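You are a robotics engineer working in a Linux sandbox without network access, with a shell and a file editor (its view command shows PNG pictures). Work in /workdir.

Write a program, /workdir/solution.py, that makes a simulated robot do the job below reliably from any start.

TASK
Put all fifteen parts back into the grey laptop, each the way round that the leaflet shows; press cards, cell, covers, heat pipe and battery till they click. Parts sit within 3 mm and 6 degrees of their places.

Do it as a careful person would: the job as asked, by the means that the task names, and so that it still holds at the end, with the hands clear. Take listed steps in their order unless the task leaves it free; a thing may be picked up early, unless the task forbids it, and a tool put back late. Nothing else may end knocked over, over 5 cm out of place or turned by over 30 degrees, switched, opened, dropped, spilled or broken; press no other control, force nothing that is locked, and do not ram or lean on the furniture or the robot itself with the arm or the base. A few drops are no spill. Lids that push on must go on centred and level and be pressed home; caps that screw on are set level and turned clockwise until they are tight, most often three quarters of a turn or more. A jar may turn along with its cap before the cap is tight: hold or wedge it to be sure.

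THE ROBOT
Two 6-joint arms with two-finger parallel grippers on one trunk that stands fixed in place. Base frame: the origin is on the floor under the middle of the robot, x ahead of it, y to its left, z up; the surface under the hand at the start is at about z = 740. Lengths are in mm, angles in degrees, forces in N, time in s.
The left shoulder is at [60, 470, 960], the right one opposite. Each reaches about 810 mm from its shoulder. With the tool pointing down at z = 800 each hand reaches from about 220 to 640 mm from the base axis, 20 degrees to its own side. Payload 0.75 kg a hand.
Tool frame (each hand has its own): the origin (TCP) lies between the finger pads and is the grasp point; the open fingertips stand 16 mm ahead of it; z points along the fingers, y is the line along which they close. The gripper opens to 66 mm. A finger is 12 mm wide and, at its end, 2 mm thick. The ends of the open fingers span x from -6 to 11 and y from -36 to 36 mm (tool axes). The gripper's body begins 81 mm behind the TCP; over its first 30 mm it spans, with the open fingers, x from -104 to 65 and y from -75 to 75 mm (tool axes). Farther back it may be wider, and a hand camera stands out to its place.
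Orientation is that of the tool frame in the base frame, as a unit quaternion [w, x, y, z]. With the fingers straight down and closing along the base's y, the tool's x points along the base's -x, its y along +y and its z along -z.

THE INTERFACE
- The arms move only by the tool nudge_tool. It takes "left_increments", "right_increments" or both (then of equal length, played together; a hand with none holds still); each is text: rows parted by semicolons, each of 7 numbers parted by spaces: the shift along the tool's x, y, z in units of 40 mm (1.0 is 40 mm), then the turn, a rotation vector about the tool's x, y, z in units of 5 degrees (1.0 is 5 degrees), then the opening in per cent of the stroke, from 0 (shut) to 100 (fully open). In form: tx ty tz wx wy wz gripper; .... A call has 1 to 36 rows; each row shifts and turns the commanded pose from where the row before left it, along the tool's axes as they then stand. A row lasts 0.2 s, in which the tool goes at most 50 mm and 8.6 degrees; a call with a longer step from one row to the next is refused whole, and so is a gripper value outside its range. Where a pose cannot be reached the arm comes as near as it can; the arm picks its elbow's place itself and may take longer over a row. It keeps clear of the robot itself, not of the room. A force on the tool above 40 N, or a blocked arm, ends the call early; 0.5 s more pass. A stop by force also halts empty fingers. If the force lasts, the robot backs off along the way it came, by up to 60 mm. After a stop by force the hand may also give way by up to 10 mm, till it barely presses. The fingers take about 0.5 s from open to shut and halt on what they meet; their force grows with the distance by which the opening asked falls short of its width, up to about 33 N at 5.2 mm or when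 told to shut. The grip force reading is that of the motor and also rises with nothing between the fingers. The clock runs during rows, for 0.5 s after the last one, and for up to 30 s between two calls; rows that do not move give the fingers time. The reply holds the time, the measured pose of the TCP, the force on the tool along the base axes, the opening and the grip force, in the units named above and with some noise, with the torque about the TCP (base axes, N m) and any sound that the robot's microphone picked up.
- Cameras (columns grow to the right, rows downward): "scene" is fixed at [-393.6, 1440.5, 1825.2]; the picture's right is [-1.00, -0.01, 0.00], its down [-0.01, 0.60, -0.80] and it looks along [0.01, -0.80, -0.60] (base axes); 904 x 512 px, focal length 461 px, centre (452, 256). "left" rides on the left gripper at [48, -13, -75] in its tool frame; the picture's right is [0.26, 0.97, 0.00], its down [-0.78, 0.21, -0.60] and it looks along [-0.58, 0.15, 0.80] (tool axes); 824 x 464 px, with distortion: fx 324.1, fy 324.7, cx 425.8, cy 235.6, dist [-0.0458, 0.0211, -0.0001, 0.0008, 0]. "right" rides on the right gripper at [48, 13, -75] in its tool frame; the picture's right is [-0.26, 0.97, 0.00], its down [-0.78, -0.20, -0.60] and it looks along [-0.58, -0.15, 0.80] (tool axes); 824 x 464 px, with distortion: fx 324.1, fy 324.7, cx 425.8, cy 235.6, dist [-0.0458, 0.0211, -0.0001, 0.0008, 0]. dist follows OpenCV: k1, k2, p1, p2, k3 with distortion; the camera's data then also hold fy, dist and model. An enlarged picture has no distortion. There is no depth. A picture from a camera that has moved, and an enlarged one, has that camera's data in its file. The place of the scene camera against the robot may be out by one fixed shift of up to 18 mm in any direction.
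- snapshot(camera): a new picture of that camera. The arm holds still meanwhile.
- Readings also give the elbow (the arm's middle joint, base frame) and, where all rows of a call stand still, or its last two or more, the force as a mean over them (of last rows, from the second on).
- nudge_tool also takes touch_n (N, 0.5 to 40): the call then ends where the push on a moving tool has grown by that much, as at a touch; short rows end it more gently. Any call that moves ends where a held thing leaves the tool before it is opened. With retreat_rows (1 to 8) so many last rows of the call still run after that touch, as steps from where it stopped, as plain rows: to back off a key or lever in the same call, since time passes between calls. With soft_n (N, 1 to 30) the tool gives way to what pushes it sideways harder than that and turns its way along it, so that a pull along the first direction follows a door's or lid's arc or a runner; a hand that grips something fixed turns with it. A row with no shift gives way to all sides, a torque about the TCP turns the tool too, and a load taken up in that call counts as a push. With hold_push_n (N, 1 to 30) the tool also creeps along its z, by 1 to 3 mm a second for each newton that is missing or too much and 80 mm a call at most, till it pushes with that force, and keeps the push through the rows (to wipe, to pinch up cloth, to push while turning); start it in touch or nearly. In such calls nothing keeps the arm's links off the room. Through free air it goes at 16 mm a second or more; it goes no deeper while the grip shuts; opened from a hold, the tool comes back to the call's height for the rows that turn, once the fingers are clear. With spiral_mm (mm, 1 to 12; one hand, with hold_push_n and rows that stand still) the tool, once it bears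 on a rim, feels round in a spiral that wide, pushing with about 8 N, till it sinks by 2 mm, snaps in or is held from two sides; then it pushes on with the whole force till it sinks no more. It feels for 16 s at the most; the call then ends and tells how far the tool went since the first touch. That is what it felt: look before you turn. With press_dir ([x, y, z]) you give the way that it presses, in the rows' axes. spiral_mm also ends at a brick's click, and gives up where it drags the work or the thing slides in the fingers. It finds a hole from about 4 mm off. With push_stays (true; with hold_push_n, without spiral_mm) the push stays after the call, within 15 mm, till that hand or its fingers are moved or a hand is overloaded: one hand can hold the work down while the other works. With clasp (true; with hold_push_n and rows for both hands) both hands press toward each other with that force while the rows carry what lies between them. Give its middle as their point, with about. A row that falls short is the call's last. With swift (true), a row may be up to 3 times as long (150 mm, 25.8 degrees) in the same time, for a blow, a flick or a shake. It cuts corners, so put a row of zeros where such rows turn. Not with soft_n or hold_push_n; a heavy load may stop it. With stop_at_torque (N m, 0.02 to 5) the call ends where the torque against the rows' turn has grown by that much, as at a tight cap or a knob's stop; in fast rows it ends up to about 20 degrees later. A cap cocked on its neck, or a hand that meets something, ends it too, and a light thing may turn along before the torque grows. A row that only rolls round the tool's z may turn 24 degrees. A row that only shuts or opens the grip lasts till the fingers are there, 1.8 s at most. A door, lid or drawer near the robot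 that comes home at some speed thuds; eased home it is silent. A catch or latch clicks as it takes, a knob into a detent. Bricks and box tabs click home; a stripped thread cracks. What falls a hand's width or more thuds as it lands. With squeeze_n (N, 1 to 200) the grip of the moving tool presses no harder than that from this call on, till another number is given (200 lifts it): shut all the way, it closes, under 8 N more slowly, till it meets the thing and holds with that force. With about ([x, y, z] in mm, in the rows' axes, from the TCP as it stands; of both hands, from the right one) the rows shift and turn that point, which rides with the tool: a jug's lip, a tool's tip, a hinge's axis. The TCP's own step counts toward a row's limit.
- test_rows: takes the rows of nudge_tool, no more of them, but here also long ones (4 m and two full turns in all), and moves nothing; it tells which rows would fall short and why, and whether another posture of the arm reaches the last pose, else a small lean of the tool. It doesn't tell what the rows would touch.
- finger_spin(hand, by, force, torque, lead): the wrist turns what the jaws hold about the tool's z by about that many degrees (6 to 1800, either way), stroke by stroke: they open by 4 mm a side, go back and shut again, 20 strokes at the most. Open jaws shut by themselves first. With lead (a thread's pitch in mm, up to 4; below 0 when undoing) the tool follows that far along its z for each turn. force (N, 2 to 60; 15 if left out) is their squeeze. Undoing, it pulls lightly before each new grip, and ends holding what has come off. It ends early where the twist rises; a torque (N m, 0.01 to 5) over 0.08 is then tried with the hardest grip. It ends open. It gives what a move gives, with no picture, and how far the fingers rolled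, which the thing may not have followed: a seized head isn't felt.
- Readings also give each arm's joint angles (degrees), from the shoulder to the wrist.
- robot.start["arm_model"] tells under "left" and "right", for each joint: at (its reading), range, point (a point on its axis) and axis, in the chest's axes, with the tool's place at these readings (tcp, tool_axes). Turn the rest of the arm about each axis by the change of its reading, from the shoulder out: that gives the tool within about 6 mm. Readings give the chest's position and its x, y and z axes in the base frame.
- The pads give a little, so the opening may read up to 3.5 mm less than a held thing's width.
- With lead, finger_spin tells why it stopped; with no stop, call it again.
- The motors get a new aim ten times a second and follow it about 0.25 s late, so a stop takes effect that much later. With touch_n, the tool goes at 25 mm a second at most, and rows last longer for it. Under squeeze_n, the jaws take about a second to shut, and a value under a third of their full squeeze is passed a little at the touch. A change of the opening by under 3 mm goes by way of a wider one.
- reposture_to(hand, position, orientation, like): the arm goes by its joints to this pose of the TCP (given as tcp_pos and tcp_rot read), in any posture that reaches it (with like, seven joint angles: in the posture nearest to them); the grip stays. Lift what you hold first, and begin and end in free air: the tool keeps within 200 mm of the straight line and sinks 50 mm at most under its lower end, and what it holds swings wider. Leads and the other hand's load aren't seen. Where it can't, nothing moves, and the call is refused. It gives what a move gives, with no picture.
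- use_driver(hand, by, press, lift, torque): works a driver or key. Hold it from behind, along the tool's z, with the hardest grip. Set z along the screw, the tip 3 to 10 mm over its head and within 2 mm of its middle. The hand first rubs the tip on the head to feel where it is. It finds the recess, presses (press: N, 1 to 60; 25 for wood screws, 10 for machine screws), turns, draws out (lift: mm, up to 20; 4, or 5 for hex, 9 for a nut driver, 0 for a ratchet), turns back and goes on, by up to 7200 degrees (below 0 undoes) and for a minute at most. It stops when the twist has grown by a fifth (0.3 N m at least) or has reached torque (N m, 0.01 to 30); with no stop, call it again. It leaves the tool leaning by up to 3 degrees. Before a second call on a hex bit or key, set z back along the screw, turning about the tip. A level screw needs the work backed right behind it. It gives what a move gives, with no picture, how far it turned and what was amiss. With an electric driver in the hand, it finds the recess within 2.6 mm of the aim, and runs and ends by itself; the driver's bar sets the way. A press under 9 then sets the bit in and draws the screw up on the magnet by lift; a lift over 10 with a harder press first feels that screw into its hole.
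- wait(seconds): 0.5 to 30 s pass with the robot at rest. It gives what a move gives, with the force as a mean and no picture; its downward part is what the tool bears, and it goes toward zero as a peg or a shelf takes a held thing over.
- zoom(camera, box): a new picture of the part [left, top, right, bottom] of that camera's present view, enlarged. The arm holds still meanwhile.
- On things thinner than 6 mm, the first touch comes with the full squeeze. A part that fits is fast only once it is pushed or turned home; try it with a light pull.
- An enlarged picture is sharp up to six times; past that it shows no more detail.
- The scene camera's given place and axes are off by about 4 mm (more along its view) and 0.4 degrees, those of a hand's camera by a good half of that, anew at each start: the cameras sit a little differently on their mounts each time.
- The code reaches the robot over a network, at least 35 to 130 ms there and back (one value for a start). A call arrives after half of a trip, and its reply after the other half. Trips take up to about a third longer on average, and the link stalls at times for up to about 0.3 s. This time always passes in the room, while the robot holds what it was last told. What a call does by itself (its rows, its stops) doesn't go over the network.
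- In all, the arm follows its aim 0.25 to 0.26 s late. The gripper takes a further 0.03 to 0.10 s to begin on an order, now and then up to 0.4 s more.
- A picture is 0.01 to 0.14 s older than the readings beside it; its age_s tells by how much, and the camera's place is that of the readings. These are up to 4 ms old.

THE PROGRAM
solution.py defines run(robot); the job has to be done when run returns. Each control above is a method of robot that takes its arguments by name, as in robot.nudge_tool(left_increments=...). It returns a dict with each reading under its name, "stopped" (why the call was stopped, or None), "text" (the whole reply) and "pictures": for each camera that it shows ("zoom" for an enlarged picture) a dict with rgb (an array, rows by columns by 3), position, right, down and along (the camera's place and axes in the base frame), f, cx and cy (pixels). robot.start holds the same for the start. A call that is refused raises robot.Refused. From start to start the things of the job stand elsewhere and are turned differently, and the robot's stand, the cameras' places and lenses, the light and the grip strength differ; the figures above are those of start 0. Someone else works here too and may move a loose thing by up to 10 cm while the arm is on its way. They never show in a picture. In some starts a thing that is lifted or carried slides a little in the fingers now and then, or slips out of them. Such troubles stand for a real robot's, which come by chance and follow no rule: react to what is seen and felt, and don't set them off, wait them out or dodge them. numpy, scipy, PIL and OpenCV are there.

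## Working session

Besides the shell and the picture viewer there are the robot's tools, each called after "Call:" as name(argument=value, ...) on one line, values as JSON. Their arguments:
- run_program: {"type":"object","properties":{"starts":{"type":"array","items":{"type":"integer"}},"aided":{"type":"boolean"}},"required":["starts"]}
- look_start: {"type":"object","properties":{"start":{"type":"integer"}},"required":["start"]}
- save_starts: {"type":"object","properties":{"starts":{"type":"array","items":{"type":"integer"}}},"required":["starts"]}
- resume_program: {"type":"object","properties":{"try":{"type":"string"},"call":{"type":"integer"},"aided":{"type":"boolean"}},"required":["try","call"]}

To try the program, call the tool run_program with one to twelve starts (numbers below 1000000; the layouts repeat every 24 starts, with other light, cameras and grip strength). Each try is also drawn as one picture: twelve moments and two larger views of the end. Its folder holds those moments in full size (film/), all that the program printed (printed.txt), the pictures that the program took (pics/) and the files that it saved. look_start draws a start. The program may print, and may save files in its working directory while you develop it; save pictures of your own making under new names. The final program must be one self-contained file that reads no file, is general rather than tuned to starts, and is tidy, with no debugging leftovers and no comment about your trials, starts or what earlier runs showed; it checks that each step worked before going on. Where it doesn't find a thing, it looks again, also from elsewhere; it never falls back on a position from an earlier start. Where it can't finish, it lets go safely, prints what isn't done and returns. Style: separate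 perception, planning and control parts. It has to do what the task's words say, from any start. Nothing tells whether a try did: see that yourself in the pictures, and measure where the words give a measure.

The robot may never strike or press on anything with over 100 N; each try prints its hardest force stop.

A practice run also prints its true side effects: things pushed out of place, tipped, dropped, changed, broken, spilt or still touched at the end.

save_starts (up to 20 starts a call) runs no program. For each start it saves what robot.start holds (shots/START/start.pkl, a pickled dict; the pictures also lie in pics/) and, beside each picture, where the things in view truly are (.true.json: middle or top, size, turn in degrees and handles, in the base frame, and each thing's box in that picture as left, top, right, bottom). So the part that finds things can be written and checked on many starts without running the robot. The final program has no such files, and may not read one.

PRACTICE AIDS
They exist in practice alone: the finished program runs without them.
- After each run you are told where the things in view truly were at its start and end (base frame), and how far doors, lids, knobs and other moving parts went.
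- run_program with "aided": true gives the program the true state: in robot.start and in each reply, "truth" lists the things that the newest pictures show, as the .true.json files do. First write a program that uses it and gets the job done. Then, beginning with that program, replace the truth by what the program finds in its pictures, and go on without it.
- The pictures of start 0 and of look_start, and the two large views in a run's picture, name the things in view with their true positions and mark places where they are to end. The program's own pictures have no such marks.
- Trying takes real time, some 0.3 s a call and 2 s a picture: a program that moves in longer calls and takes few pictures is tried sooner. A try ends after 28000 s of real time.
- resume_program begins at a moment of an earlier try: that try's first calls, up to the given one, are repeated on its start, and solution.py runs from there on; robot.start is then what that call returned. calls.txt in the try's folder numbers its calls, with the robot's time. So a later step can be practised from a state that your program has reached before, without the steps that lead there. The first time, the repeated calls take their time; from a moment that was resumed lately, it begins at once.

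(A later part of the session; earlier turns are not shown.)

Call:
run_program(starts=[28,37,46,40,42,47,29,26,38,45,36,41])

```text
start 28: the program ran to its end; ended at 2008 s after 1274 calls; force stops 1, the hardest at 40 N; side effects: none; picture: runs/017_start28/film.png
truly, at the start (base frame, mm): laptop touchpad middle [495.0, 434.0, 754.0], turned -88.0 degrees; laptop speaker middle [745.0, 446.0, 745.0], turned 139.0 degrees; laptop speaker middle [650.0, -430.0, 750.0], turned 73.0 degrees; cooling fan middle [511.0, 285.0, 749.0], turned -25.0 degrees; cooling fan middle [638.0, -326.0, 749.0], turned -176.0 degrees; green memory module middle [577.0, -279.0, 754.0], turned -84.0 degrees; green memory module middle [585.0, -383.0, 754.0], turned -88.0 degrees; black drive card middle [575.0, 440.0, 754.0], turned -86.0 degrees; white wireless card middle [647.0, 305.0, 754.0], turned -88.0 degrees; clock cell middle [645.0, 370.0, 754.0], turned -88.0 degrees; red port board middle [737.0, -319.0, 756.0], turned -83.0 degrees; copper heat pipe middle [407.0, 33.0, 754.0], turned -96.0 degrees; blue heat spreader middle [579.0, 327.0, 754.0], turned -90.0 degrees; perforated shield middle [468.0, -413.0, 749.0], turned 64.0 degrees; slim battery middle [412.0, 375.0, 749.0], turned -88.0 degrees; touchpad bracket middle [515.0, -830.0, 756.0], turned -92.0 degrees
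truly, at the end (base frame, mm): laptop touchpad middle [535.0, 425.0, 747.0], turned -87.0 degrees; laptop speaker middle [523.0, 166.0, 754.0], turned 89.0 degrees; laptop speaker middle [522.0, -106.0, 754.0], turned 90.0 degrees; cooling fan middle [661.0, 150.0, 753.0], turned -90.0 degrees; cooling fan middle [661.0, -90.0, 753.0], turned -90.0 degrees; green memory module middle [623.0, -9.0, 755.0], turned -90.0 degrees; green memory module middle [514.0, 32.0, 751.0], turned -104.0 degrees; black drive card middle [563.0, 438.0, 754.0], turned -89.0 degrees; white wireless card middle [579.0, -16.0, 755.0], turned -90.0 degrees; clock cell middle [650.0, 364.0, 755.0], turned -70.0 degrees; red port board middle [585.0, -111.0, 758.0], turned -90.0 degrees; copper heat pipe middle [405.0, 31.0, 754.0], turned -96.0 degrees; blue heat spreader middle [573.0, 325.0, 754.0], turned -90.0 degrees; perforated shield middle [468.0, -413.0, 749.0], turned 64.0 degrees; slim battery middle [406.0, 375.0, 749.0], turned -88.0 degrees; wide parts board middle [526.0, 379.0, 746.0], turned -88.0 degrees
ard: the fingers missed the wireless card
1037 wireless card: the fingers missed the wireless card
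1055 wireless card: the fingers missed the wireless card
1078 wireless card: the fingers missed the wireless card
1102 wireless card: the fingers missed the wireless card
1128 wireless card: the fingers missed the wireless card
1187 clock cell: the fingers missed the clock cell
1201 clock cell: the fingers missed the clock cell
1216 clock cell: the fingers missed the clock cell
1238 clock cell: the fingers missed the clock cell
1264 clock cell: the fingers missed the clock cell
1288 clock cell: the fingers missed the clock cell
1307 clock cell: the clock cell or its bay is out of reach
1315 clock cell: the clock cell or its bay is out of reach
1317 clock cell: the clock cell or its bay is out of reach
1326 drive card: the fingers missed the drive card
1417 no drive card is in sight
1431 heat pipe: the fingers missed the heat pipe
1450 heat pipe: the fingers missed the heat pipe
1467 heat pipe: the fingers missed the heat pipe
1484 heat pipe: the fingers missed the heat pipe
1501 heat pipe: the fingers missed the heat pipe
1520 heat pipe: the fingers missed the heat pipe
1543 heat pipe: the fingers missed the heat pipe
1566 heat pipe: the fingers missed the heat pipe
1584 heat pipe: the fingers missed the heat pipe
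1606 touchpad: the fingers missed the touchpad
1700 no touchpad is in sight
1749 memory module: the fingers missed the memory module
1766 memory module: the fingers missed the memory module
1783 memory module: the fingers missed the memory module
1802 memory module: the fingers missed the memory module
1819 memory module: the fingers missed the memory module
1842 memory module: the fingers missed the memory module
1860 memory module: the fingers missed the memory module
1877 memory module: the fingers missed the memory module
1897 wireless card: the fingers missed the wireless card
1940 clock cell: the clock cell or its bay is out of reach
1957 clock cell: the clock cell or its bay is out of reach
1968 clock cell: the clock cell or its bay is out of reach
1980 clock cell: the clock cell or its bay is out of reach
1992 clock cell: the clock cell or its bay is out of reach
1996 clock cell: the clock cell or its bay is out of reach
2003 giving up: stopped in row 4 (left hand): the force on the tool passed its limit at 40 N (the readings are from
2008 not fitted: touchpad, memory module, clock cell, drive card, shield, heat spreader, heat pipe, battery

start 37: the program ran to its end; ended at 842 s after 626 calls; force stops 0; side effects: none; picture: runs/017_start37/film.png
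truly, at the start (base frame, mm): laptop touchpad middle [453.0, 507.0, 754.0], turned -90.0 degrees; laptop speaker middle [637.0, 632.0, 745.0], turned 19.0 degrees; laptop speaker middle [558.0, -276.0, 750.0], turned 158.0 degrees; cooling fan middle [448.0, 410.0, 749.0], turned 168.0 degrees; cooling fan middle [662.0, -313.0, 749.0], turned -86.0 degrees; green memory module middle [516.0, -140.0, 754.0], turned -92.0 degrees; green memory module middle [508.0, -243.0, 754.0], turned -96.0 degrees; black drive card middle [533.0, 509.0, 754.0], turned -88.0 degrees; white wireless card middle [599.0, 370.0, 754.0], turned -90.0 degrees; clock cell middle [599.0, 435.0, 754.0], turned -90.0 degrees; red port board middle [669.0, -203.0, 756.0], turned -91.0 degrees; copper heat pipe middle [349.0, 117.0, 754.0], turned -93.0 degrees; blue heat spreader middle [532.0, 396.0, 754.0], turned -92.0 degrees; perforated shield middle [435.0, -155.0, 749.0], turned 97.0 degrees; slim battery middle [346.0, 431.0, 749.0], turned 106.0 degrees; pipe rest middle [355.0, 116.0, 747.0], turned -93.0 degrees
truly, at the end (base frame, mm): laptop touchpad middle [452.0, 156.0, 751.0], turned -91.0 degrees; laptop speaker middle [451.0, 293.0, 754.0], turned -91.0 degrees; laptop speaker middle [448.0, 20.0, 754.0], turned 90.0 degrees; cooling fan middle [589.0, 275.0, 753.0], turned -91.0 degrees; cooling fan middle [586.0, 35.0, 753.0], turned -91.0 degrees; black drive card middle [507.0, 260.0, 755.0], turned -91.0 degrees; white wireless card middle [505.0, 110.0, 755.0], turned -91.0 degrees; clock cell middle [506.0, 170.0, 755.0], turned -104.0 degrees; red port board middle [510.0, 15.0, 758.0], turned -90.0 degrees; copper heat pipe middle [606.0, 155.0, 755.0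], turned -91.0 degrees; blue heat spreader middle [507.0, 264.0, 760.0], turned -91.0 degrees; perforated shield middle [550.0, 155.0, 755.0], turned 90.0 degrees; slim battery middle [452.0, 156.0, 759.0], turned -91.0 degrees; wide parts board middle [487.0, 451.0, 746.0], turned -90.0 degrees; touchpad bracket middle [465.0, -730.0, 756.0], turned -92.0 degrees; parts board middle [510.0, -730.0, 746.0], turned -90.0 degrees
219 touchpad: stopped in row 9 (left hand): the held thing left the tool; the commanded pose is now the measured o
414 memory module: stopped in row 9 (left hand): the held thing left the tool; the commanded pose is now the measu
842 all fifteen parts are fitted

start 46: the program ran to its end; ended at 812 s after 551 calls; force stops 0; side effects: none; picture: runs/017_start46/film.png
truly, at the start (base frame, mm): laptop touchpad middle [365.0, 360.0, 754.0], turned -90.0 degrees; laptop speaker middle [590.0, 272.0, 745.0], turned 1.0 degrees; laptop speaker middle [482.0, -484.0, 748.0], turned 133.0 degrees; cooling fan middle [365.0, 240.0, 749.0], turned -86.0 degrees; cooling fan middle [679.0, -373.0, 744.0], turned 172.0 degrees; green memory module middle [357.0, -304.0, 754.0], turned -85.0 degrees; green memory module middle [363.0, -408.0, 754.0], turned -89.0 degrees; black drive card middle [445.0, 363.0, 754.0], turned -88.0 degrees; white wireless card middle [512.0, 225.0, 754.0], turned -90.0 degrees; clock cell middle [512.0, 290.0, 754.0], turned -90.0 degrees; red port board middle [517.0, -347.0, 756.0], turned -84.0 degrees; copper heat pipe middle [256.0, -58.0, 754.0], turned -88.0 degrees; blue heat spreader middle [445.0, 250.0, 754.0], turned -92.0 degrees; perforated shield middle [253.0, -438.0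, 749.0], turned 64.0 degrees; slim battery middle [230.0, 296.0, 748.0], turned -96.0 degrees; wide parts board middle [400.0, 305.0, 746.0], turned -90.0 degrees
truly, at the end (base frame, mm): laptop touchpad middle [374.0, -20.0, 751.0], turned -90.0 degrees; laptop speaker middle [372.0, 117.0, 754.0], turned 90.0 degrees; laptop speaker middle [371.0, -156.0, 754.0], turned 90.0 degrees; cooling fan middle [510.0, 100.0, 753.0], turned -90.0 degrees; cooling fan middle [510.0, -141.0, 753.0], turned -90.0 degrees; black drive card middle [428.0, 84.0, 755.0], turned -90.0 degrees; white wireless card middle [428.0, -66.0, 755.0], turned -90.0 degrees; clock cell middle [428.0, -6.0, 755.0], turned 76.0 degrees; red port board middle [434.0, -161.0, 758.0], turned -90.0 degrees; copper heat pipe middle [528.0, -20.0, 755.0], turned -90.0 degrees; blue heat spreader middle [428.0, 88.0, 760.0], turned -90.0 degrees; perforated shield middle [472.0, -20.0, 755.0], turned -90.0 degrees; slim battery middle [374.0, -20.0, 759.0], turned -90.0 degrees; narrow parts board middle [392.0, -354.0, 746.0], turned -87.0 degrees; folded blue t-shirt middle [425.0, 793.0, 769.0], turned -89.0 degrees; folded grey t-shirt middle [421.0, 783.0, 749.0], turned -91.0 degrees
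313 fan: the fan is no longer where it was
764 battery: row 2 (row 2: the arm would meet the robot's body; short by 4.0 mm and 0.0 degrees)
812 all fifteen parts are fitted

start 40: the program ran to its end; ended at 1013 s after 695 calls; force stops 0; side effects: none; picture: runs/017_start40/film.png
truly, at the start (base frame, mm): laptop touchpad middle [358.0, 402.0, 754.0], turned -88.0 degrees; laptop speaker middle [282.0, 515.0, 745.0], turned -57.0 degrees; cooling fan middle [696.0, 237.0, 744.0], turned 52.0 degrees; cooling fan middle [610.0, -224.0, 744.0], turned 169.0 degrees; green memory module middle [355.0, -242.0, 754.0], turned -88.0 degrees; green memory module middle [355.0, -346.0, 754.0], turned -92.0 degrees; black drive card middle [438.0, 408.0, 754.0], turned -86.0 degrees; white wireless card middle [510.0, 273.0, 754.0], turned -88.0 degrees; clock cell middle [507.0, 338.0, 754.0], turned -88.0 degrees; red port board middle [512.0, -295.0, 756.0], turned -87.0 degrees; copper heat pipe middle [255.0, 41.0, 754.0], turned -84.0 degrees; blue heat spreader middle [442.0, 295.0, 754.0], turned -90.0 degrees; perforated shield middle [264.0, -390.0, 749.0], turned -82.0 degrees; slim battery middle [275.0, 344.0, 749.0], turned -88.0 degrees; grey laptop middle [448.0, 30.0, 750.0], turned -90.0 degrees; pipe rest middle [261.0, 42.0, 747.0], turned -84.0 degrees
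truly, at the end (base frame, mm): laptop touchpad middle [375.0, 30.0, 751.0], turned -90.0 degrees; laptop speaker middle [373.0, 166.0, 754.0], turned 90.0 degrees; laptop speaker middle [373.0, -106.0, 754.0], turned 90.0 degrees; cooling fan middle [511.0, 150.0, 753.0], turned -90.0 degrees; cooling fan middle [511.0, -90.0, 753.0], turned -90.0 degrees; black drive card middle [429.0, 134.0, 755.0], turned -90.0 degrees; white wireless card middle [429.0, -16.0, 755.0], turned -90.0 degrees; clock cell middle [429.0, 44.0, 755.0], turned -25.0 degrees; red port board middle [435.0, -111.0, 758.0], turned -89.0 degrees; copper heat pipe middle [529.0, 30.0, 755.0], turned -91.0 degrees; blue heat spreader middle [429.0, 138.0, 760.0], turned -90.0 degrees; perforated shield middle [473.0, 30.0, 755.0], turned -90.0 degrees; slim battery middle [375.0, 30.0, 759.0], turned -90.0 degrees; wide parts board middle [395.0, 348.0, 746.0], turned -88.0 degrees; narrow parts board middle [387.0, -294.0, 746.0], turned -90.0 degrees; green touchpad middle [455.0, -830.0, 754.0], turned -87.0 degrees
442 no speaker is in sight
499 fan: stopped in row 4 (left hand): the held thing left the tool; the commanded pose is now the measured one
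553 fan: the fan is no longer where it was
1013 all fifteen parts are fitted

start 42: the program ran to its end; ended at 886 s after 691 calls; force stops 1, the hardest at 40 N; side effects: none; picture: runs/017_start42/film.png
truly, at the start (base frame, mm): laptop touchpad middle [367.0, 467.0, 754.0], turned -96.0 degrees; laptop speaker middle [529.0, 491.0, 750.0], turned 113.0 degrees; laptop speaker middle [498.0, -183.0, 750.0], turned 63.0 degrees; cooling fan middle [565.0, 311.0, 748.0], turned -84.0 degrees; cooling fan middle [713.0, -190.0, 744.0], turned 92.0 degrees; green memory module middle [348.0, -200.0, 754.0], turned -89.0 degrees; green memory module middle [346.0, -304.0, 754.0], turned -93.0 degrees; black drive card middle [447.0, 461.0, 754.0], turned -94.0 degrees; white wireless card middle [499.0, 317.0, 754.0], turned -96.0 degrees; clock cell middle [506.0, 382.0, 754.0], turned -96.0 degrees; red port board middle [504.0, -256.0, 756.0], turned -88.0 degrees; copper heat pipe middle [263.0, 97.0, 754.0], turned -92.0 degrees; blue heat spreader middle [435.0, 349.0, 754.0], turned -98.0 degrees; perforated shield middle [276.0, -375.0, 748.0], turned -85.0 degrees; slim battery middle [277.0, 421.0, 749.0], turned -96.0 degrees; wide parts board middle [396.0, 408.0, 746.0], turned -96.0 degrees
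truly, at the end (base frame, mm): laptop touchpad middle [376.0, 80.0, 751.0], turned -90.0 degrees; laptop speaker middle [373.0, 216.0, 754.0], turned -90.0 degrees; laptop speaker middle [373.0, -57.0, 754.0], turned -90.0 degrees; cooling fan middle [511.0, 200.0, 753.0], turned -90.0 degrees; cooling fan middle [512.0, -41.0, 753.0], turned -90.0 degrees; black drive card middle [429.0, 184.0, 755.0], turned -91.0 degrees; white wireless card middle [429.0, 34.0, 755.0], turned -90.0 degrees; clock cell middle [429.0, 94.0, 755.0], turned -37.0 degrees; red port board middle [436.0, -61.0, 758.0], turned -90.0 degrees; copper heat pipe middle [529.0, 80.0, 755.0], turned -90.0 degrees; blue heat spreader middle [429.0, 188.0, 760.0], turned -90.0 degrees; perforated shield middle [473.0, 80.0, 755.0], turned 90.0 degrees; slim battery middle [375.0, 80.0, 759.0], turned -90.0 degrees; wide parts board middle [396.0, 408.0, 746.0], turned -96.0 degrees; touchpad bracket middle [365.0, -780.0, 756.0], turned -92.0 degrees; green touchpad middle [455.0, -780.0, 754.0], turned -87.0 degrees
384 memory module: the fingers missed the memory module
604 clock cell: stopped in row 4 (left hand): the force on the tool passed its limit at 40 N (the readings are fro
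886 all fifteen parts are fitted

start 47: the program ran to its end; ended at 1129 s after 718 calls; force stops 0; side effects: none; picture: runs/017_start47/film.png
truly, at the start (base frame, mm): laptop touchpad middle [469.0, 406.0, 754.0], turned -89.0 degrees; laptop speaker middle [764.0, 440.0, 745.0], turned -12.0 degrees; laptop speaker middle [350.0, -207.0, 750.0], turned 94.0 degrees; cooling fan middle [432.0, 281.0, 749.0], turned -93.0 degrees; cooling fan middle [753.0, -311.0, 744.0], turned -29.0 degrees; green memory module middle [459.0, -224.0, 754.0], turned -86.0 degrees; green memory module middle [462.0, -328.0, 754.0], turned -90.0 degrees; black drive card middle [549.0, 410.0, 754.0], turned -87.0 degrees; white wireless card middle [618.0, 272.0, 754.0], turned -89.0 degrees; clock cell middle [617.0, 337.0, 754.0], turned -89.0 degrees; red port board middle [617.0, -271.0, 756.0], turned -85.0 degrees; copper heat pipe middle [366.0, 33.0, 754.0], turned -89.0 degrees; blue heat spreader middle [550.0, 297.0, 754.0], turned -91.0 degrees; perforated shield middle [363.0, -354.0, 749.0], turned -42.0 degrees; slim battery middle [336.0, 394.0, 749.0], turned -85.0 degrees; pipe rest middle [372.0, 33.0, 747.0], turned -89.0 degrees
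truly, at the end (base frame, mm): laptop touchpad middle [449.0, 57.0, 751.0], turned -90.0 degrees; laptop speaker middle [833.0, 473.0, 745.0], turned -12.0 degrees; laptop speaker middle [445.0, -79.0, 754.0], turned -90.0 degrees; cooling fan middle [585.0, 176.0, 753.0], turned -90.0 degrees; cooling fan middle [584.0, -64.0, 753.0], turned -90.0 degrees; black drive card middle [504.0, 161.0, 755.0], turned -91.0 degrees; white wireless card middle [502.0, 11.0, 755.0], turned -90.0 degrees; clock cell middle [503.0, 71.0, 755.0], turned -101.0 degrees; red port board middle [508.0, -84.0, 758.0], turned -91.0 degrees; copper heat pipe middle [599.0, 63.0, 757.0], turned -90.0 degrees; blue heat spreader middle [504.0, 165.0, 760.0], turned -91.0 degrees; perforated shield middle [547.0, 56.0, 755.0], turned 89.0 degrees; slim battery middle [449.0, 57.0, 759.0], turned -90.0 degrees; wide parts board middle [505.0, 351.0, 746.0], turned -89.0 degrees; narrow parts board middle [492.0, -275.0, 746.0], turned -88.0 degrees; touchpad bracket middle [465.0, -830.0, 756.0], turned -92.0 degrees
121 speaker: the speaker is no longer where it was
130 speaker: the speaker or its bay is out of reach
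133 speaker: the speaker or its bay is out of reach
136 speaker: the speaker or its bay is out of reach
139 speaker: the speaker or its bay is out of reach
142 speaker: the speaker or its bay is out of reach
144 speaker: the speaker or its bay is out of reach
147 speaker: the speaker or its bay is out of reach
150 speaker: the speaker or its bay is out of reach
886 heat pipe: stopped in row 3 (left hand): the held thing left the tool; the commanded pose is now the measured 
960 heat pipe: the heat pipe is no longer where it was
1002 speaker: the speaker or its bay is out of reach
1007 speaker: the speaker or its bay is out of reach
1010 speaker: the speaker or its bay is out of reach
1014 speaker: the speaker or its bay is out of reach
1017 speaker: the speaker or its bay is out of reach
1020 speaker: the speaker or its bay is out of reach
1023 speaker: the speaker or its bay is out of reach
1027 speaker: the speaker or its bay is out of reach
1030 speaker: the speaker or its bay is out of reach
1051 heat pipe: the heat pipe is no longer where it was
1129 not fitted: speaker, heat pipe

start 29: the program ran to its end; ended at 766 s after 534 calls; force stops 0; side effects: none; picture: runs/017_start29/film.png
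truly, at the start (base frame, mm): laptop touchpad middle [473.0, 364.0, 754.0], turned -90.0 degrees; laptop speaker middle [754.0, 303.0, 745.0], turned -106.0 degrees; laptop speaker middle [558.0, -441.0, 750.0], turned -28.0 degrees; cooling fan middle [472.0, 244.0, 749.0], turned -86.0 degrees; cooling fan middle [584.0, -355.0, 749.0], turned 19.0 degrees; green memory module middle [505.0, -281.0, 754.0], turned -92.0 degrees; green memory module middle [498.0, -385.0, 754.0], turned -96.0 degrees; black drive card middle [553.0, 367.0, 754.0], turned -88.0 degrees; white wireless card middle [619.0, 229.0, 754.0], turned -90.0 degrees; clock cell middle [620.0, 294.0, 754.0], turned -90.0 degrees; red port board middle [658.0, -345.0, 756.0], turned -91.0 degrees; copper heat pipe middle [354.0, 29.0, 754.0], turned -90.0 degrees; blue heat spreader middle [553.0, 254.0, 754.0], turned -92.0 degrees; perforated shield middle [418.0, -362.0, 749.0], turned -101.0 degrees; slim battery middle [378.0, 365.0, 749.0], turned -95.0 degrees; pipe rest middle [360.0, 29.0, 747.0], turned -90.0 degrees
truly, at the end (base frame, mm): laptop touchpad middle [449.0, -45.0, 751.0], turned -89.0 degrees; laptop speaker middle [445.0, 91.0, 754.0], turned -89.0 degrees; cooling fan middle [583.0, 77.0, 753.0], turned -89.0 degrees; cooling fan middle [586.0, -163.0, 753.0], turned -89.0 degrees; black drive card middle [501.0, 60.0, 755.0], turned -89.0 degrees; white wireless card middle [504.0, -90.0, 755.0], turned -89.0 degrees; clock cell middle [503.0, -30.0, 755.0], turned -130.0 degrees; copper heat pipe middle [603.0, -43.0, 755.0], turned -89.0 degrees; blue heat spreader middle [501.0, 64.0, 760.0], turned -89.0 degrees; perforated shield middle [547.0, -44.0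, 755.0], turned 91.0 degrees; slim battery middle [449.0, -45.0, 759.0], turned -89.0 degrees; narrow parts board middle [533.0, -335.0, 746.0], turned -94.0 degrees; wide parts board middle [508.0, 309.0, 746.0], turned -90.0 degrees; folded blue t-shirt middle [525.0, 793.0, 769.0], turned -89.0 degrees; folded grey t-shirt middle [521.0, 783.0, 749.0], turned -91.0 degrees; touchpad bracket middle [465.0, -880.0, 756.0], turned -92.0 degrees
766 all fifteen parts are fitted

start 26: the program ran to its end; ended at 819 s after 580 calls; force stops 1, the hardest at 40 N; side effects: none; picture: runs/017_start26/film.png
truly, at the start (base frame, mm): laptop touchpad middle [457.0, 340.0, 754.0], turned -91.0 degrees; laptop speaker middle [702.0, 227.0, 745.0], turned -92.0 degrees; laptop speaker middle [511.0, -511.0, 748.0], turned -98.0 degrees; cooling fan middle [432.0, 239.0, 749.0], turned -166.0 degrees; cooling fan middle [672.0, -315.0, 749.0], turned -47.0 degrees; green memory module middle [477.0, -342.0, 754.0], turned -86.0 degrees; green memory module middle [480.0, -446.0, 754.0], turned -90.0 degrees; black drive card middle [537.0, 341.0, 754.0], turned -89.0 degrees; white wireless card middle [600.0, 202.0, 754.0], turned -91.0 degrees; clock cell middle [602.0, 267.0, 754.0], turned -91.0 degrees; red port board middle [635.0, -390.0, 756.0], turned -85.0 degrees; copper heat pipe middle [357.0, -25.0, 754.0], turned -98.0 degrees; blue heat spreader middle [534.0, 228.0, 754.0], turned -93.0 degrees; perforated shield middle [387.0, -489.0, 749.0], turned -114.0 degrees; slim battery middle [339.0, 302.0, 749.0], turned 77.0 degrees; pipe rest middle [363.0, -25.0, 747.0], turned -98.0 degrees
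truly, at the end (base frame, mm): laptop touchpad middle [446.0, -79.0, 751.0], turned -87.0 degrees; laptop speaker middle [436.0, 56.0, 754.0], turned -87.0 degrees; laptop speaker middle [451.0, -215.0, 754.0], turned 93.0 degrees; cooling fan middle [575.0, 48.0, 753.0], turned -87.0 degrees; cooling fan middle [588.0, -192.0, 753.0], turned -87.0 degrees; black drive card middle [495.0, 28.0, 755.0], turned -87.0 degrees; white wireless card middle [502.0, -122.0, 755.0], turned -87.0 degrees; clock cell middle [499.0, -62.0, 755.0], turned -100.0 degrees; red port board middle [513.0, -216.0, 758.0], turned -88.0 degrees; copper heat pipe middle [600.0, -71.0, 755.0], turned -88.0 degrees; blue heat spreader middle [494.0, 32.0, 760.0], turned -87.0 degrees; perforated shield middle [544.0, -74.0, 755.0], turned -87.0 degrees; slim battery middle [446.0, -79.0, 759.0], turned -87.0 degrees; narrow parts board middle [510.0, -393.0, 746.0], turned -88.0 degrees; folded blue t-shirt middle [525.0, 743.0, 769.0], turned -89.0 degrees; folded grey t-shirt middle [521.0, 733.0, 749.0], turned -91.0 degrees
177 speaker: stopped in row 12 (right hand): the held thing left the tool; the commanded pose is now the measured 
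323 fan: stopped in row 23 (right hand): the held thing left the tool; the commanded pose is now the measured one
545 wireless card: stopped in row 3 (right hand): the force on the tool passed its limit at 40 N (the readings are
819 all fifteen parts are fitted

start 38: the program ran to its end; ended at 817 s after 552 calls; force stops 0; side effects: none; picture: runs/017_start38/film.png
truly, at the start (base frame, mm): laptop touchpad middle [465.0, 360.0, 754.0], turned -90.0 degrees; laptop speaker middle [587.0, 471.0, 745.0], turned -85.0 degrees; laptop speaker middle [478.0, -497.0, 748.0], turned -144.0 degrees; cooling fan middle [664.0, 236.0, 749.0], turned 2.0 degrees; cooling fan middle [582.0, -460.0, 749.0], turned 179.0 degrees; green memory module middle [489.0, -314.0, 754.0], turned -91.0 degrees; green memory module middle [484.0, -418.0, 754.0], turned -95.0 degrees; black drive card middle [545.0, 363.0, 754.0], turned -88.0 degrees; white wireless card middle [612.0, 225.0, 754.0], turned -90.0 degrees; clock cell middle [612.0, 290.0, 754.0], turned -90.0 degrees; red port board middle [643.0, -374.0, 756.0], turned -90.0 degrees; copper heat pipe middle [355.0, -36.0, 754.0], turned -95.0 degrees; blue heat spreader middle [545.0, 250.0, 754.0], turned -92.0 degrees; perforated shield middle [364.0, -290.0, 749.0], turned -75.0 degrees; slim battery middle [344.0, 263.0, 749.0], turned -89.0 degrees; pipe rest middle [361.0, -36.0, 747.0], turned -95.0 degrees
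truly, at the end (base frame, mm): laptop touchpad middle [450.0, -45.0, 751.0], turned -89.0 degrees; laptop speaker middle [445.0, 91.0, 754.0], turned -89.0 degrees; laptop speaker middle [450.0, -181.0, 754.0], turned 91.0 degrees; cooling fan middle [584.0, 77.0, 753.0], turned -89.0 degrees; cooling fan middle [588.0, -163.0, 753.0], turned -89.0 degrees; black drive card middle [502.0, 60.0, 755.0], turned -89.0 degrees; white wireless card middle [505.0, -90.0, 755.0], turned -89.0 degrees; clock cell middle [504.0, -30.0, 755.0], turned -102.0 degrees; red port board middle [512.0, -185.0, 758.0], turned -89.0 degrees; copper heat pipe middle [604.0, -43.0, 755.0], turned -89.0 degrees; blue heat spreader middle [502.0, 64.0, 760.0], turned -89.0 degrees; perforated shield middle [548.0, -43.0, 755.0], turned 91.0 degrees; slim battery middle [450.0, -45.0, 759.0], turned -89.0 degrees; narrow parts board middle [518.0, -368.0, 746.0], turned -93.0 degrees; wide parts board middle [500.0, 305.0, 746.0], turned -90.0 degrees; folded blue t-shirt middle [525.0, 793.0, 769.0], turned -89.0 degrees
229 fan: the fan is no longer where it was
424 port board: stopped in row 9 (right hand): the held thing left the tool; the commanded pose is now the measure
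775 battery: stopped in row 4 (left hand): the held thing left the tool; the commanded pose is now the measured on
817 all fifteen parts are fitted

start 45: the program ran to its end; ended at 799 s after 563 calls; force stops 0; side effects: none; picture: runs/017_start45/film.png
truly, at the start (base frame, mm): laptop touchpad middle [434.0, 483.0, 754.0], turned -74.0 degrees; laptop speaker middle [618.0, 536.0, 750.0], turned -136.0 degrees; laptop speaker middle [497.0, -179.0, 750.0], turned 109.0 degrees; cooling fan middle [470.0, 391.0, 749.0], turned 46.0 degrees; cooling fan middle [691.0, -272.0, 744.0], turned 84.0 degrees; green memory module middle [418.0, -183.0, 754.0], turned -88.0 degrees; green memory module middle [418.0, -287.0, 754.0], turned -92.0 degrees; black drive card middle [510.0, 508.0, 754.0], turned -72.0 degrees; white wireless card middle [612.0, 393.0, 754.0], turned -74.0 degrees; clock cell middle [594.0, 455.0, 754.0], turned -74.0 degrees; red port board middle [575.0, -235.0, 756.0], turned -87.0 degrees; copper heat pipe middle [317.0, 66.0, 754.0], turned -95.0 degrees; blue heat spreader middle [541.0, 399.0, 754.0], turned -76.0 degrees; perforated shield middle [324.0, -192.0, 749.0], turned 52.0 degrees; slim battery middle [367.0, 407.0, 749.0], turned -74.0 degrees; pipe rest middle [323.0, 66.0, 747.0], turned -95.0 degrees
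truly, at the end (base frame, mm): laptop touchpad middle [425.0, 80.0, 751.0], turned -90.0 degrees; laptop speaker middle [423.0, 216.0, 754.0], turned 90.0 degrees; cooling fan middle [560.0, 200.0, 753.0], turned -90.0 degrees; cooling fan middle [561.0, -40.0, 753.0], turned -90.0 degrees; black drive card middle [479.0, 184.0, 755.0], turned -90.0 degrees; white wireless card middle [479.0, 34.0, 755.0], turned -89.0 degrees; clock cell middle [479.0, 94.0, 755.0], turned -89.0 degrees; copper heat pipe middle [579.0, 80.0, 755.0], turned -90.0 degrees; blue heat spreader middle [479.0, 188.0, 760.0], turned -90.0 degrees; perforated shield middle [523.0, 80.0, 755.0], turned -90.0 degrees; slim battery middle [425.0, 80.0, 759.0], turned -90.0 degrees; wide parts board middle [483.0, 440.0, 746.0], turned -74.0 degrees; touchpad bracket middle [415.0, -780.0, 756.0], turned -92.0 degrees; parts board middle [460.0, -780.0, 746.0], turned -90.0 degrees; green touchpad middle [505.0, -780.0, 754.0], turned -87.0 degrees; narrow parts board middle [447.0, -235.0, 746.0], turned -91.0 degrees
799 all fifteen parts are fitted

start 36: the program ran to its end; ended at 819 s after 590 calls; force stops 0; side effects: none; picture: runs/017_start36/film.png
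truly, at the start (base frame, mm): laptop touchpad middle [415.0, 460.0, 754.0], turned -90.0 degrees; laptop speaker middle [597.0, 521.0, 750.0], turned -47.0 degrees; laptop speaker middle [581.0, -211.0, 750.0], turned -65.0 degrees; cooling fan middle [714.0, 381.0, 744.0], turned -100.0 degrees; cooling fan middle [501.0, -407.0, 747.0], turned -90.0 degrees; green memory module middle [496.0, -221.0, 754.0], turned -92.0 degrees; green memory module middle [489.0, -325.0, 754.0], turned -96.0 degrees; black drive card middle [495.0, 463.0, 754.0], turned -88.0 degrees; white wireless card middle [562.0, 325.0, 754.0], turned -90.0 degrees; clock cell middle [562.0, 390.0, 754.0], turned -90.0 degrees; red port board middle [649.0, -284.0, 756.0], turned -91.0 degrees; copper heat pipe middle [320.0, 101.0, 754.0], turned -91.0 degrees; blue heat spreader middle [495.0, 350.0, 754.0], turned -92.0 degrees; perforated shield middle [410.0, -211.0, 749.0], turned 77.0 degrees; slim battery middle [309.0, 466.0, 749.0], turned 84.0 degrees; pipe rest middle [326.0, 101.0, 747.0], turned -91.0 degrees
truly, at the end (base frame, mm): laptop touchpad middle [425.0, 80.0, 751.0], turned -90.0 degrees; laptop speaker middle [423.0, 216.0, 754.0], turned 91.0 degrees; laptop speaker middle [423.0, -57.0, 754.0], turned -90.0 degrees; cooling fan middle [560.0, 200.0, 753.0], turned -90.0 degrees; cooling fan middle [561.0, -40.0, 753.0], turned -90.0 degrees; black drive card middle [479.0, 184.0, 755.0], turned -90.0 degrees; white wireless card middle [479.0, 34.0, 755.0], turned -91.0 degrees; clock cell middle [479.0, 94.0, 755.0], turned 76.0 degrees; red port board middle [485.0, -61.0, 758.0], turned -89.0 degrees; copper heat pipe middle [579.0, 80.0, 755.0],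 turned -90.0 degrees; blue heat spreader middle [479.0, 188.0, 760.0], turned -90.0 degrees; perforated shield middle [523.0, 80.0, 755.0], turned -90.0 degrees; slim battery middle [425.0, 80.0, 759.0], turned -90.0 degrees; wide parts board middle [450.0, 405.0, 746.0], turned -90.0 degrees; touchpad bracket middle [415.0, -780.0, 756.0], turned -92.0 degrees; parts board middle [460.0, -780.0, 746.0], turned -90.0 degrees
385 port board: the fingers missed the port board
406 port board: the fingers missed the port board
819 all fifteen parts are fitted

start 41: the program ran to its end; ended at 721 s after 478 calls; force stops 0; side effects: none; picture: runs/017_start41/film.png
truly, at the start (base frame, mm): laptop touchpad middle [409.0, 300.0, 754.0], turned -93.0 degrees; laptop speaker middle [551.0, 423.0, 745.0], turned 158.0 degrees; laptop speaker middle [394.0, -566.0, 745.0], turned -56.0 degrees; cooling fan middle [414.0, 461.0, 744.0], turned -126.0 degrees; cooling fan middle [533.0, -512.0, 747.0], turned 12.0 degrees; green memory module middle [438.0, -320.0, 754.0], turned -91.0 degrees; green memory module middle [433.0, -424.0, 754.0], turned -95.0 degrees; black drive card middle [489.0, 299.0, 754.0], turned -91.0 degrees; red port board middle [593.0, -379.0, 756.0], turned -90.0 degrees; copper heat pipe middle [287.0, -45.0, 754.0], turned -88.0 degrees; blue heat spreader middle [484.0, 186.0, 754.0], turned -95.0 degrees; perforated shield middle [301.0, -300.0, 747.0], turned -101.0 degrees; slim battery middle [316.0, 256.0, 749.0], turned 74.0 degrees; pipe rest middle [293.0, -45.0, 747.0], turned -88.0 degrees; wide parts board middle [441.0, 244.0, 746.0], turned -93.0 degrees; grey laptop middle [498.0, -70.0, 750.0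], turned -90.0 degrees
truly, at the end (base frame, mm): laptop touchpad middle [425.0, -69.0, 751.0], turned -90.0 degrees; laptop speaker middle [423.0, 66.0, 754.0], turned -90.0 degrees; laptop speaker middle [423.0, -206.0, 754.0], turned -90.0 degrees; cooling fan middle [561.0, 50.0, 753.0], turned -90.0 degrees; cooling fan middle [561.0, -190.0, 753.0], turned -90.0 degrees; black drive card middle [479.0, 34.0, 755.0], turned -90.0 degrees; white wireless card middle [479.0, -116.0, 755.0], turned -90.0 degrees; clock cell middle [479.0, -56.0, 755.0], turned 155.0 degrees; red port board middle [485.0, -211.0, 758.0], turned -90.0 degrees; copper heat pipe middle [579.0, -70.0, 755.0], turned -90.0 degrees; blue heat spreader middle [479.0, 38.0, 760.0], turned -90.0 degrees; perforated shield middle [523.0, -70.0, 755.0], turned 90.0 degrees; slim battery middle [425.0, -70.0, 759.0], turned -90.0 degrees; narrow parts board middle [468.0, -374.0, 746.0], turned -93.0 degrees; folded blue t-shirt middle [475.0, 743.0, 769.0], turned -89.0 degrees; folded grey t-shirt middle [471.0, 733.0, 749.0], turned -91.0 degrees
721 all fifteen parts are fitted
```

```bash
cd /workdir; grep -E "HAUL|refound|STROKE|calibrated" runs/017_*/notes.txt | cut -c1-260; head -40 runs/017_start28/notes.txt | cut -c1-260
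```

```text
runs/017_start26/notes.txt:  55.2 #32 calibrated [547.67 -74.22 751.05] [0.7  1.01 0.62 1.03 0.86 1.07 0.52 0.5  0.85] [array([-1.34,  0.12, -0.41,  1.44,  1.61,  0.75]), array([-0.76, -0.03, -0.13,  2.93, -1.13,  0.29])]
runs/017_start26/notes.txt: 103.1 #44   HAUL right 3 [-25.   7.   0.   0.   0.   0.] went [-26.88   6.99   0.32  -0.61  -0.18  -0.02] gap 2.2
runs/017_start26/notes.txt: 113.8 #48   refound laptop True [-27.68   8.4   -0.29] 0.3
runs/017_start26/notes.txt: 550.3 #374   refound laptop True [ -3.07 -10.27  -2.41] 2.8
runs/017_start28/notes.txt:  61.0 #32 calibrated [598.58  35.25 751.13] [0.89 0.8  0.49 0.73 0.32 1.8  0.97 0.97 0.93] [array([ 0.24,  0.18, -0.53,  0.5 , -1.28, -1.33]), array([-1.41,  0.83, -0.52,  1.56, -0.22,  0.09])]
runs/017_start28/notes.txt: 103.6 #41   HAUL left 1 [-25.  28.   0.   0.   0.   0.] went [-4.82  6.77  6.78 -0.4  -0.3  -0.19] gap 0.1
runs/017_start28/notes.txt: 115.7 #46   refound laptop True [ 0.29  0.65 -0.75] 1.0
runs/017_start29/notes.txt:  55.7 #32 calibrated [544.   -18.56 750.48] [0.76 0.74 0.75 1.15 0.68 0.8  0.59 0.94 0.71] [array([ 0.91,  0.22, -0.13, -2.12, -0.54, -0.16]), array([-0.56,  0.13,  0.02,  0.44,  1.57, -2.94])]
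runs/017_start29/notes.txt: 103.0 #44   HAUL right 2 [-25. -28.   0.   0.   0.   0.] went [-25.12 -26.22   0.38   0.73  -0.72   0.3 ] gap 2.2
runs/017_start29/notes.txt: 113.9 #48   refound laptop True [-26.15 -26.6    0.53] -0.2
runs/017_start36/notes.txt:  58.3 #32 calibrated [493.09  80.14 748.92] [0.7  1.28 0.4  0.95 0.69 0.92 0.35 0.62 0.52] [array([ 0.16,  0.46, -0.19, -1.13,  0.77, -3.12]), array([ 0.46,  0.59, -0.58, -2.07,  1.06,  1.58])]
runs/017_start37/notes.txt:  57.8 #32 calibrated [547.3  133.11 750.45] [1.8  0.77 0.8  1.08 0.75 0.91 0.78 0.72 0.6 ] [array([ 0.97,  0.08,  0.2 , -1.96, -1.88, -0.46]), array([-0.35, -0.  , -0.11, -0.03, -0.02,  0.67])]
runs/017_start37/notes.txt: 111.6 #50   HAUL left 3 [-25.  28.   0.   0.   0.   0.] went [-24.46  28.31   1.31  -0.23  -0.64  -0.5 ] gap 2.4
runs/017_start37/notes.txt: 123.2 #54   refound laptop True [-27.26  23.9   -0.57] -0.2
runs/017_start37/notes.txt: 315.3 #191   STROKE right [-37.59 -13.68   0.  ] went [-39.86 -15.23  -1.79  -0.27   0.4    0.42] [20.1, 4.4, -3.8]
runs/017_start38/notes.txt:  55.4 #32 calibrated [546.19 -12.8  748.91] [0.74 0.45 0.55 0.25 0.42 1.12 0.77 1.02 0.72] [array([ 1.11,  0.37, -0.3 , -0.93, -2.  ,  3.56]), array([ 0.42,  0.63, -0.21, -3.96,  2.04, -0.14])]
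runs/017_start38/notes.txt: 102.4 #44   HAUL right 2 [-25. -28.   0.   0.   0.   0.] went [-24.01 -26.07   0.4    0.61   0.05   0.46] gap 1.9
runs/017_start38/notes.txt: 114.5 #48   refound laptop True [-26.96 -23.44  -1.02] 0.3
runs/017_start38/notes.txt: 252.1 #136   STROKE left [-37.59  13.68   0.  ] went [-40.67  13.51   0.15   0.28   0.66  -0.38] [21.8, -6.7, -4.3]
runs/017_start40/notes.txt:  55.4 #32 calibrated [442.6   28.   752.74] [0.58 0.78 0.55 0.5  1.21 0.84 0.93 0.63 0.77] [array([-0.81, -0.1 , -0.42,  0.74,  2.8 , -2.74]), array([-0.15, -0.14, -0.36,  0.89,  0.39,  2.21])]
runs/017_start41/notes.txt:  56.7 #32 calibrated [495.38 -69.01 749.53] [0.57 0.43 0.59 1.12 0.85 0.7  0.6  0.49 0.23] [array([ 1.27,  0.61, -0.68, -3.38,  0.11,  3.43]), array([-0.67, -0.03,  0.31,  0.78,  0.41, -2.89])]
runs/017_start42/notes.txt:  56.1 #32 calibrated [448.96  74.01 748.95] [0.78 0.45 0.99 0.51 0.65 0.56 0.6  1.78 0.99] [array([-1.36,  0.59, -0.55,  0.21,  3.37,  0.99]), array([ 1.64,  0.78, -0.68, -2.73, -2.48, -3.32])]
runs/017_start42/notes.txt: 230.3 #137   STROKE right [-37.59 -13.68   0.  ] went [-40.29 -14.74  -0.15  -1.04   0.24   0.97] [22.6, 8.6, -3.4]
runs/017_start42/notes.txt: 242.6 #145   STROKE right [-37.59 -13.68   0.  ] went [-41.61 -14.57   0.44  -1.21   0.47   0.89] [21.3, 7.3, -3.3]
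runs/017_start42/notes.txt: 617.9 #474   refound laptop True [ 1.64  0.23 -2.19] 0.2
runs/017_start45/notes.txt:  59.2 #32 calibrated [498.39  77.   750.74] [0.96 0.77 0.82 0.73 1.08 0.82 0.32 0.76 0.58] [array([-0.27, -0.14,  0.08, -0.15, -0.17, -0.07]), array([-0.57,  0.07, -0.43,  1.91, -0.46,  1.06])]
runs/017_start45/notes.txt: 255.5 #147   STROKE right [-37.59 -13.68   0.  ] went [-41.78 -13.13  -0.44  -0.7    0.75   0.77] [22.8, 7.6, -6.0]
runs/017_start45/notes.txt: 267.0 #154   STROKE right [-37.59 -13.68   0.  ] went [-39.35 -14.44  -0.43  -0.57   0.76   0.7 ] [17.3, 5.7, -5.2]
runs/017_start46/notes.txt:  54.9 #32 calibrated [449.98 -19.75 750.73] [0.7  0.36 0.65 0.78 0.49 0.73 0.45 0.66 0.75] [array([ 0.51,  0.07, -0.17, -1.47, -1.11,  3.02]), array([-0.28,  0.21, -0.55,  0.33, -0.14,  0.52])]
runs/017_start46/notes.txt: 751.6 #514   STROKE left [40.  0.  0.] went [31.   -1.57  0.7   0.12  0.96 -0.6 ] [-19.4, 7.3, 18.6]
runs/017_start47/notes.txt:  58.9 #32 calibrated [546.86  28.61 749.55] [0.98 0.39 0.7  0.96 0.35 0.66 0.61 0.9  0.32] [array([ 1.72,  0.62, -0.53, -4.92, -0.01,  1.47]), array([ 0.03,  0.2 , -0.17, -0.05, -0.14, -1.77])]
runs/017_start47/notes.txt: 103.7 #42   HAUL left 2 [-25.  28.   0.   0.   0.   0.] went [-23.11  27.22   0.53  -0.4   -0.6   -0.17] gap 2.6
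runs/017_start47/notes.txt: 114.7 #46   refound laptop True [-24.47  21.93  -2.1 ] -0.9
runs/017_start47/notes.txt: 390.9 #204   STROKE right [-37.59 -13.68   0.  ] went [-40.22 -14.15  -0.18  -0.11   0.67   0.41] [20.1, 5.2, -3.4]
runs/017_start47/notes.txt: 904.5 #581   STROKE left [-30.64  25.71   0.  ] went [-30.14  30.93  -5.46   0.9    0.95   0.21] [22.1, -16.3, -7.5]
runs/017_start47/notes.txt: 920.1 #591   STROKE left [-30.64  25.71   0.  ] went [-28.56  37.02  -3.08   1.64  -0.02   0.5 ] [21.0, -11.5, -2.3]
runs/017_start47/notes.txt: 936.5 #600   STROKE left [-30.64  25.71   0.  ] went [-30.91  31.63  -4.27   1.46   0.1   -0.22] [22.0, -14.4, -6.3]
runs/017_start47/notes.txt: 954.0 #610   STROKE left [-30.64  25.71   0.  ] went [-25.28  36.09  -3.11   1.58  -0.72   0.17] [20.9, -11.7, -3.1]
runs/017_start47/notes.txt:1046.6 #672   STROKE left [-37.59  13.68   0.  ] went [-38.62  17.63  -5.92   1.66   0.36  -0.47] [23.3, -14.4, -6.6]
runs/017_start47/notes.txt:1066.0 #684   STROKE left [-30.64  25.71   0.  ] went [-26.86  36.34  -2.92   1.4   -0.37   0.05] [21.8, -11.6, -3.7]
runs/017_start47/notes.txt:1083.0 #693   STROKE left [-30.64  25.71   0.  ] went [-29.06  31.77  -3.3    1.19  -0.16  -0.26] [21.8, -14.1, -5.2]
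runs/017_start47/notes.txt:1102.2 #704   STROKE left [-30.64  25.71   0.  ] went [-22.16  41.55  -3.66   1.39  -0.89   0.02] [29.0, -13.1, -0.1]
runs/017_start47/notes.txt:1121.5 #715   STROKE left [-40.   0.   0.] went [-38.71   6.88  -3.07   1.62  -0.08  -0.86] [21.9, -13.1, -3.8]
  61.0 #32 calibrated [598.58  35.25 751.13] [0.89 0.8  0.49 0.73 0.32 1.8  0.97 0.97 0.93] [array([ 0.24,  0.18, -0.53,  0.5 , -1.28, -1.33]), array([-1.41,  0.83, -0.52,  1.56, -0.22,  0.09])]
  61.0 #32 leaflet [-95. 235.]
  61.0 #32   discover [0, 1, 2, 3, 4, 8, 9, 10, 11] 1 [('heat pipe', 401, 37, -95)] missing ['speaker', 'touchpad', 'fan', 'memory module', 'port board', 'wireless card', 'clock cell', 'drive card', 'shield', 'heat spreader', 'battery']
  61.0 #32   discover [5, 6, 7, 12, 13, 14] 11 [('shield', 475, -408, 65), ('heat spreader', 581, 335, -90), ('fan', 646, -321, -175), ('fan', 512, 293, -25), ('touchpad', 494, 442, -88), ('memory module', 583, -274, -83), ('memory module', 591, -378, -87), ('
  61.0 #32 == haul state 0
  95.0 #34     laptop 15 0.95 311 [ 1.27 -4.34  0.85] [-0.66  0.1  -0.  ] z 752.0
  96.7 #36     laptop 16 0.86 255 [0.32 2.76 0.92] [ 0.23 -1.13  0.  ] z 752.9
  97.9 #37     creep 1 [ 3.   4.4 -0.6 -0.9 -0.5 -0.6] -> [ 0.7 -0.5  1.1 -2.4  0.1 -0.4] 1.3
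 100.6 #39     creep 1 [-2.2  1.5 -1.4  0.   0.4  0.3] -> [ 0.3  0.8  0.1  0.  -0.1  0.2] 0.9
 103.6 #41     heard None stopped stopped in row 4 (left hand): the held thing left the tool; the commanded pose is now the measured one nudge_tool
 103.6 #41   HAUL left 1 [-25.  28.   0.   0.   0.   0.] went [-4.82  6.77  6.78 -0.4  -0.3  -0.19] gap 0.1
 103.6 #41 !! drawing the laptop nearer: stopped in row 4 (left hand): the held thing left the tool; the commanded pose is now the measured one
 115.7 #46   refound laptop True [ 0.29  0.65 -0.75] 1.0
 115.7 #46 == bay 0 speaker state 1
 115.7 #46 PICK speaker [746. 456. 740.] left cost 6.9 pitch 35 spin -24 width 24 at [-0.  2.  7.]
 120.5 #48     sight 18 0.97 325 [-2.83 -1.75 -1.75] [0.16 0.97 0.32] at [743.2 454.3 738.3] tilt 1.0
 122.1 #50     sight 19 0.94 325 [0.22 0.09 0.32] [0.01 0.59 0.12] at [743.4 454.4 738.6] tilt 1.6
 123.3 #51     creep 1 [-2.2  1.5 -1.9 -0.2 -0.1  0. ] -> [-0.4  1.1  0.8  0.1 -0.1 -0.3] 1.2
 124.6 #53     sight 20 0.92 325 [ 0.18 -0.43  0.62] [-0.45  1.35 -0.09] at [743.6 454.  739.2] tilt 2.9
 127.9 #56     creep 3 [-0.5 -1.3 -0.8 -0.6 -1.2 -0.4] -> [-0.2  1.1  0.8 -0.8 -0.4 -1.2] 2.0
 131.0 #59     inhand 21 0.94 253 [5.72 1.35 0.73] [ 2.77 -0.63 -1.1 ] at [750.8 453.1 761.1] tilt 1.0
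 131.0 #59   held gap 23.0 tip in part [[1.1, 12.2, 2.1], [1.4, 4.3, 8.2]] turn [-0.1 -2.8  1.3]
 134.1 #60     heard None stopped stopped in row 11 (left hand): the held thing left the tool; the commanded pose is now the measured one nudge_tool
 134.1 #60 !! speaker: stopped in row 11 (left hand): the held thing left the tool; the commanded pose is now the measured one
 146.8 #65   discover [22] 1 [] missing ['speaker']
 149.0 #67   discover [23] 1 [] missing ['speaker']
 151.7 #69   discover [24] 1 [('speaker', 702, 330, 124)] missing []
 151.7 #69 PICK speaker [702. 330. 742.] left cost 3.0 pitch 32 spin 0 width 24 at [0. 8. 7.]
 161.6 #72     sight 25 0.96 325 [ 0.07 -1.08  0.07] [ 6.82 -1.11  0.18] at [702.1 329.3 742.2] tilt 6.9
 163.2 #74     sight 26 0.91 325 [0.15 0.26 0.57] [-0.67  0.39 -0.04] at [702.3 329.6 742.8] tilt 6.2
 164.4 #75     creep 1 [1.5 0.6 0.4 0.6 0.1 0. ] -> [-0.   0.1  0.1  0.3 -0.1 -0.2] 0.1
 165.9 #77     sight 27 0.93 325 [-0.    0.18  0.36] [-0.46 -0.14 -0.05] at [702.3 329.8 743.2] tilt 5.8
 167.1 #78     creep 1 [-1.9  0.7 -3.1  1.1  1.1  0. ] -> [ 1.2 -0.2  0.5  0.5  0.3  0.8] 1.6
 170.2 #81     inhand 28 0.95 254 [ 0.32 -1.02  0.62] [-0.07 -0.38  0.36] at [702.3 330.  766.7] tilt 5.5
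 170.2 #81   held gap 22.6 tip in part [[1.1, 12.8, 2.8], [1.1, 4.3, 8.1]] turn [ 0.5  0.1 -0.1]
 173.7 #83     inhand 29 0.95 254 [0.21 0.13 0.  ] [-1.01 -0.85 -0.02] at [531.3 169.3 784.4] tilt 1.5
 173.7 #83     laptop 29 0.93 1288 [ 0.24 -2.69  0.24] [-0.06 -0.02  0.  ] z 752.4
 173.7 #83   land at [-137.   -72.4   -2.3] 0
 175.4 #85     inhand 30 0.96 254 [-0.11 -0.13 -0.16] [ 0.93  0.62 -0.02] at [526.3 167.2 754.2] tilt 1.2
 175.4 #85     laptop 30 0.90 714 [-0.06 -0.41 -0.26] [-0.13  0.03  0.  ] z 752.1
```

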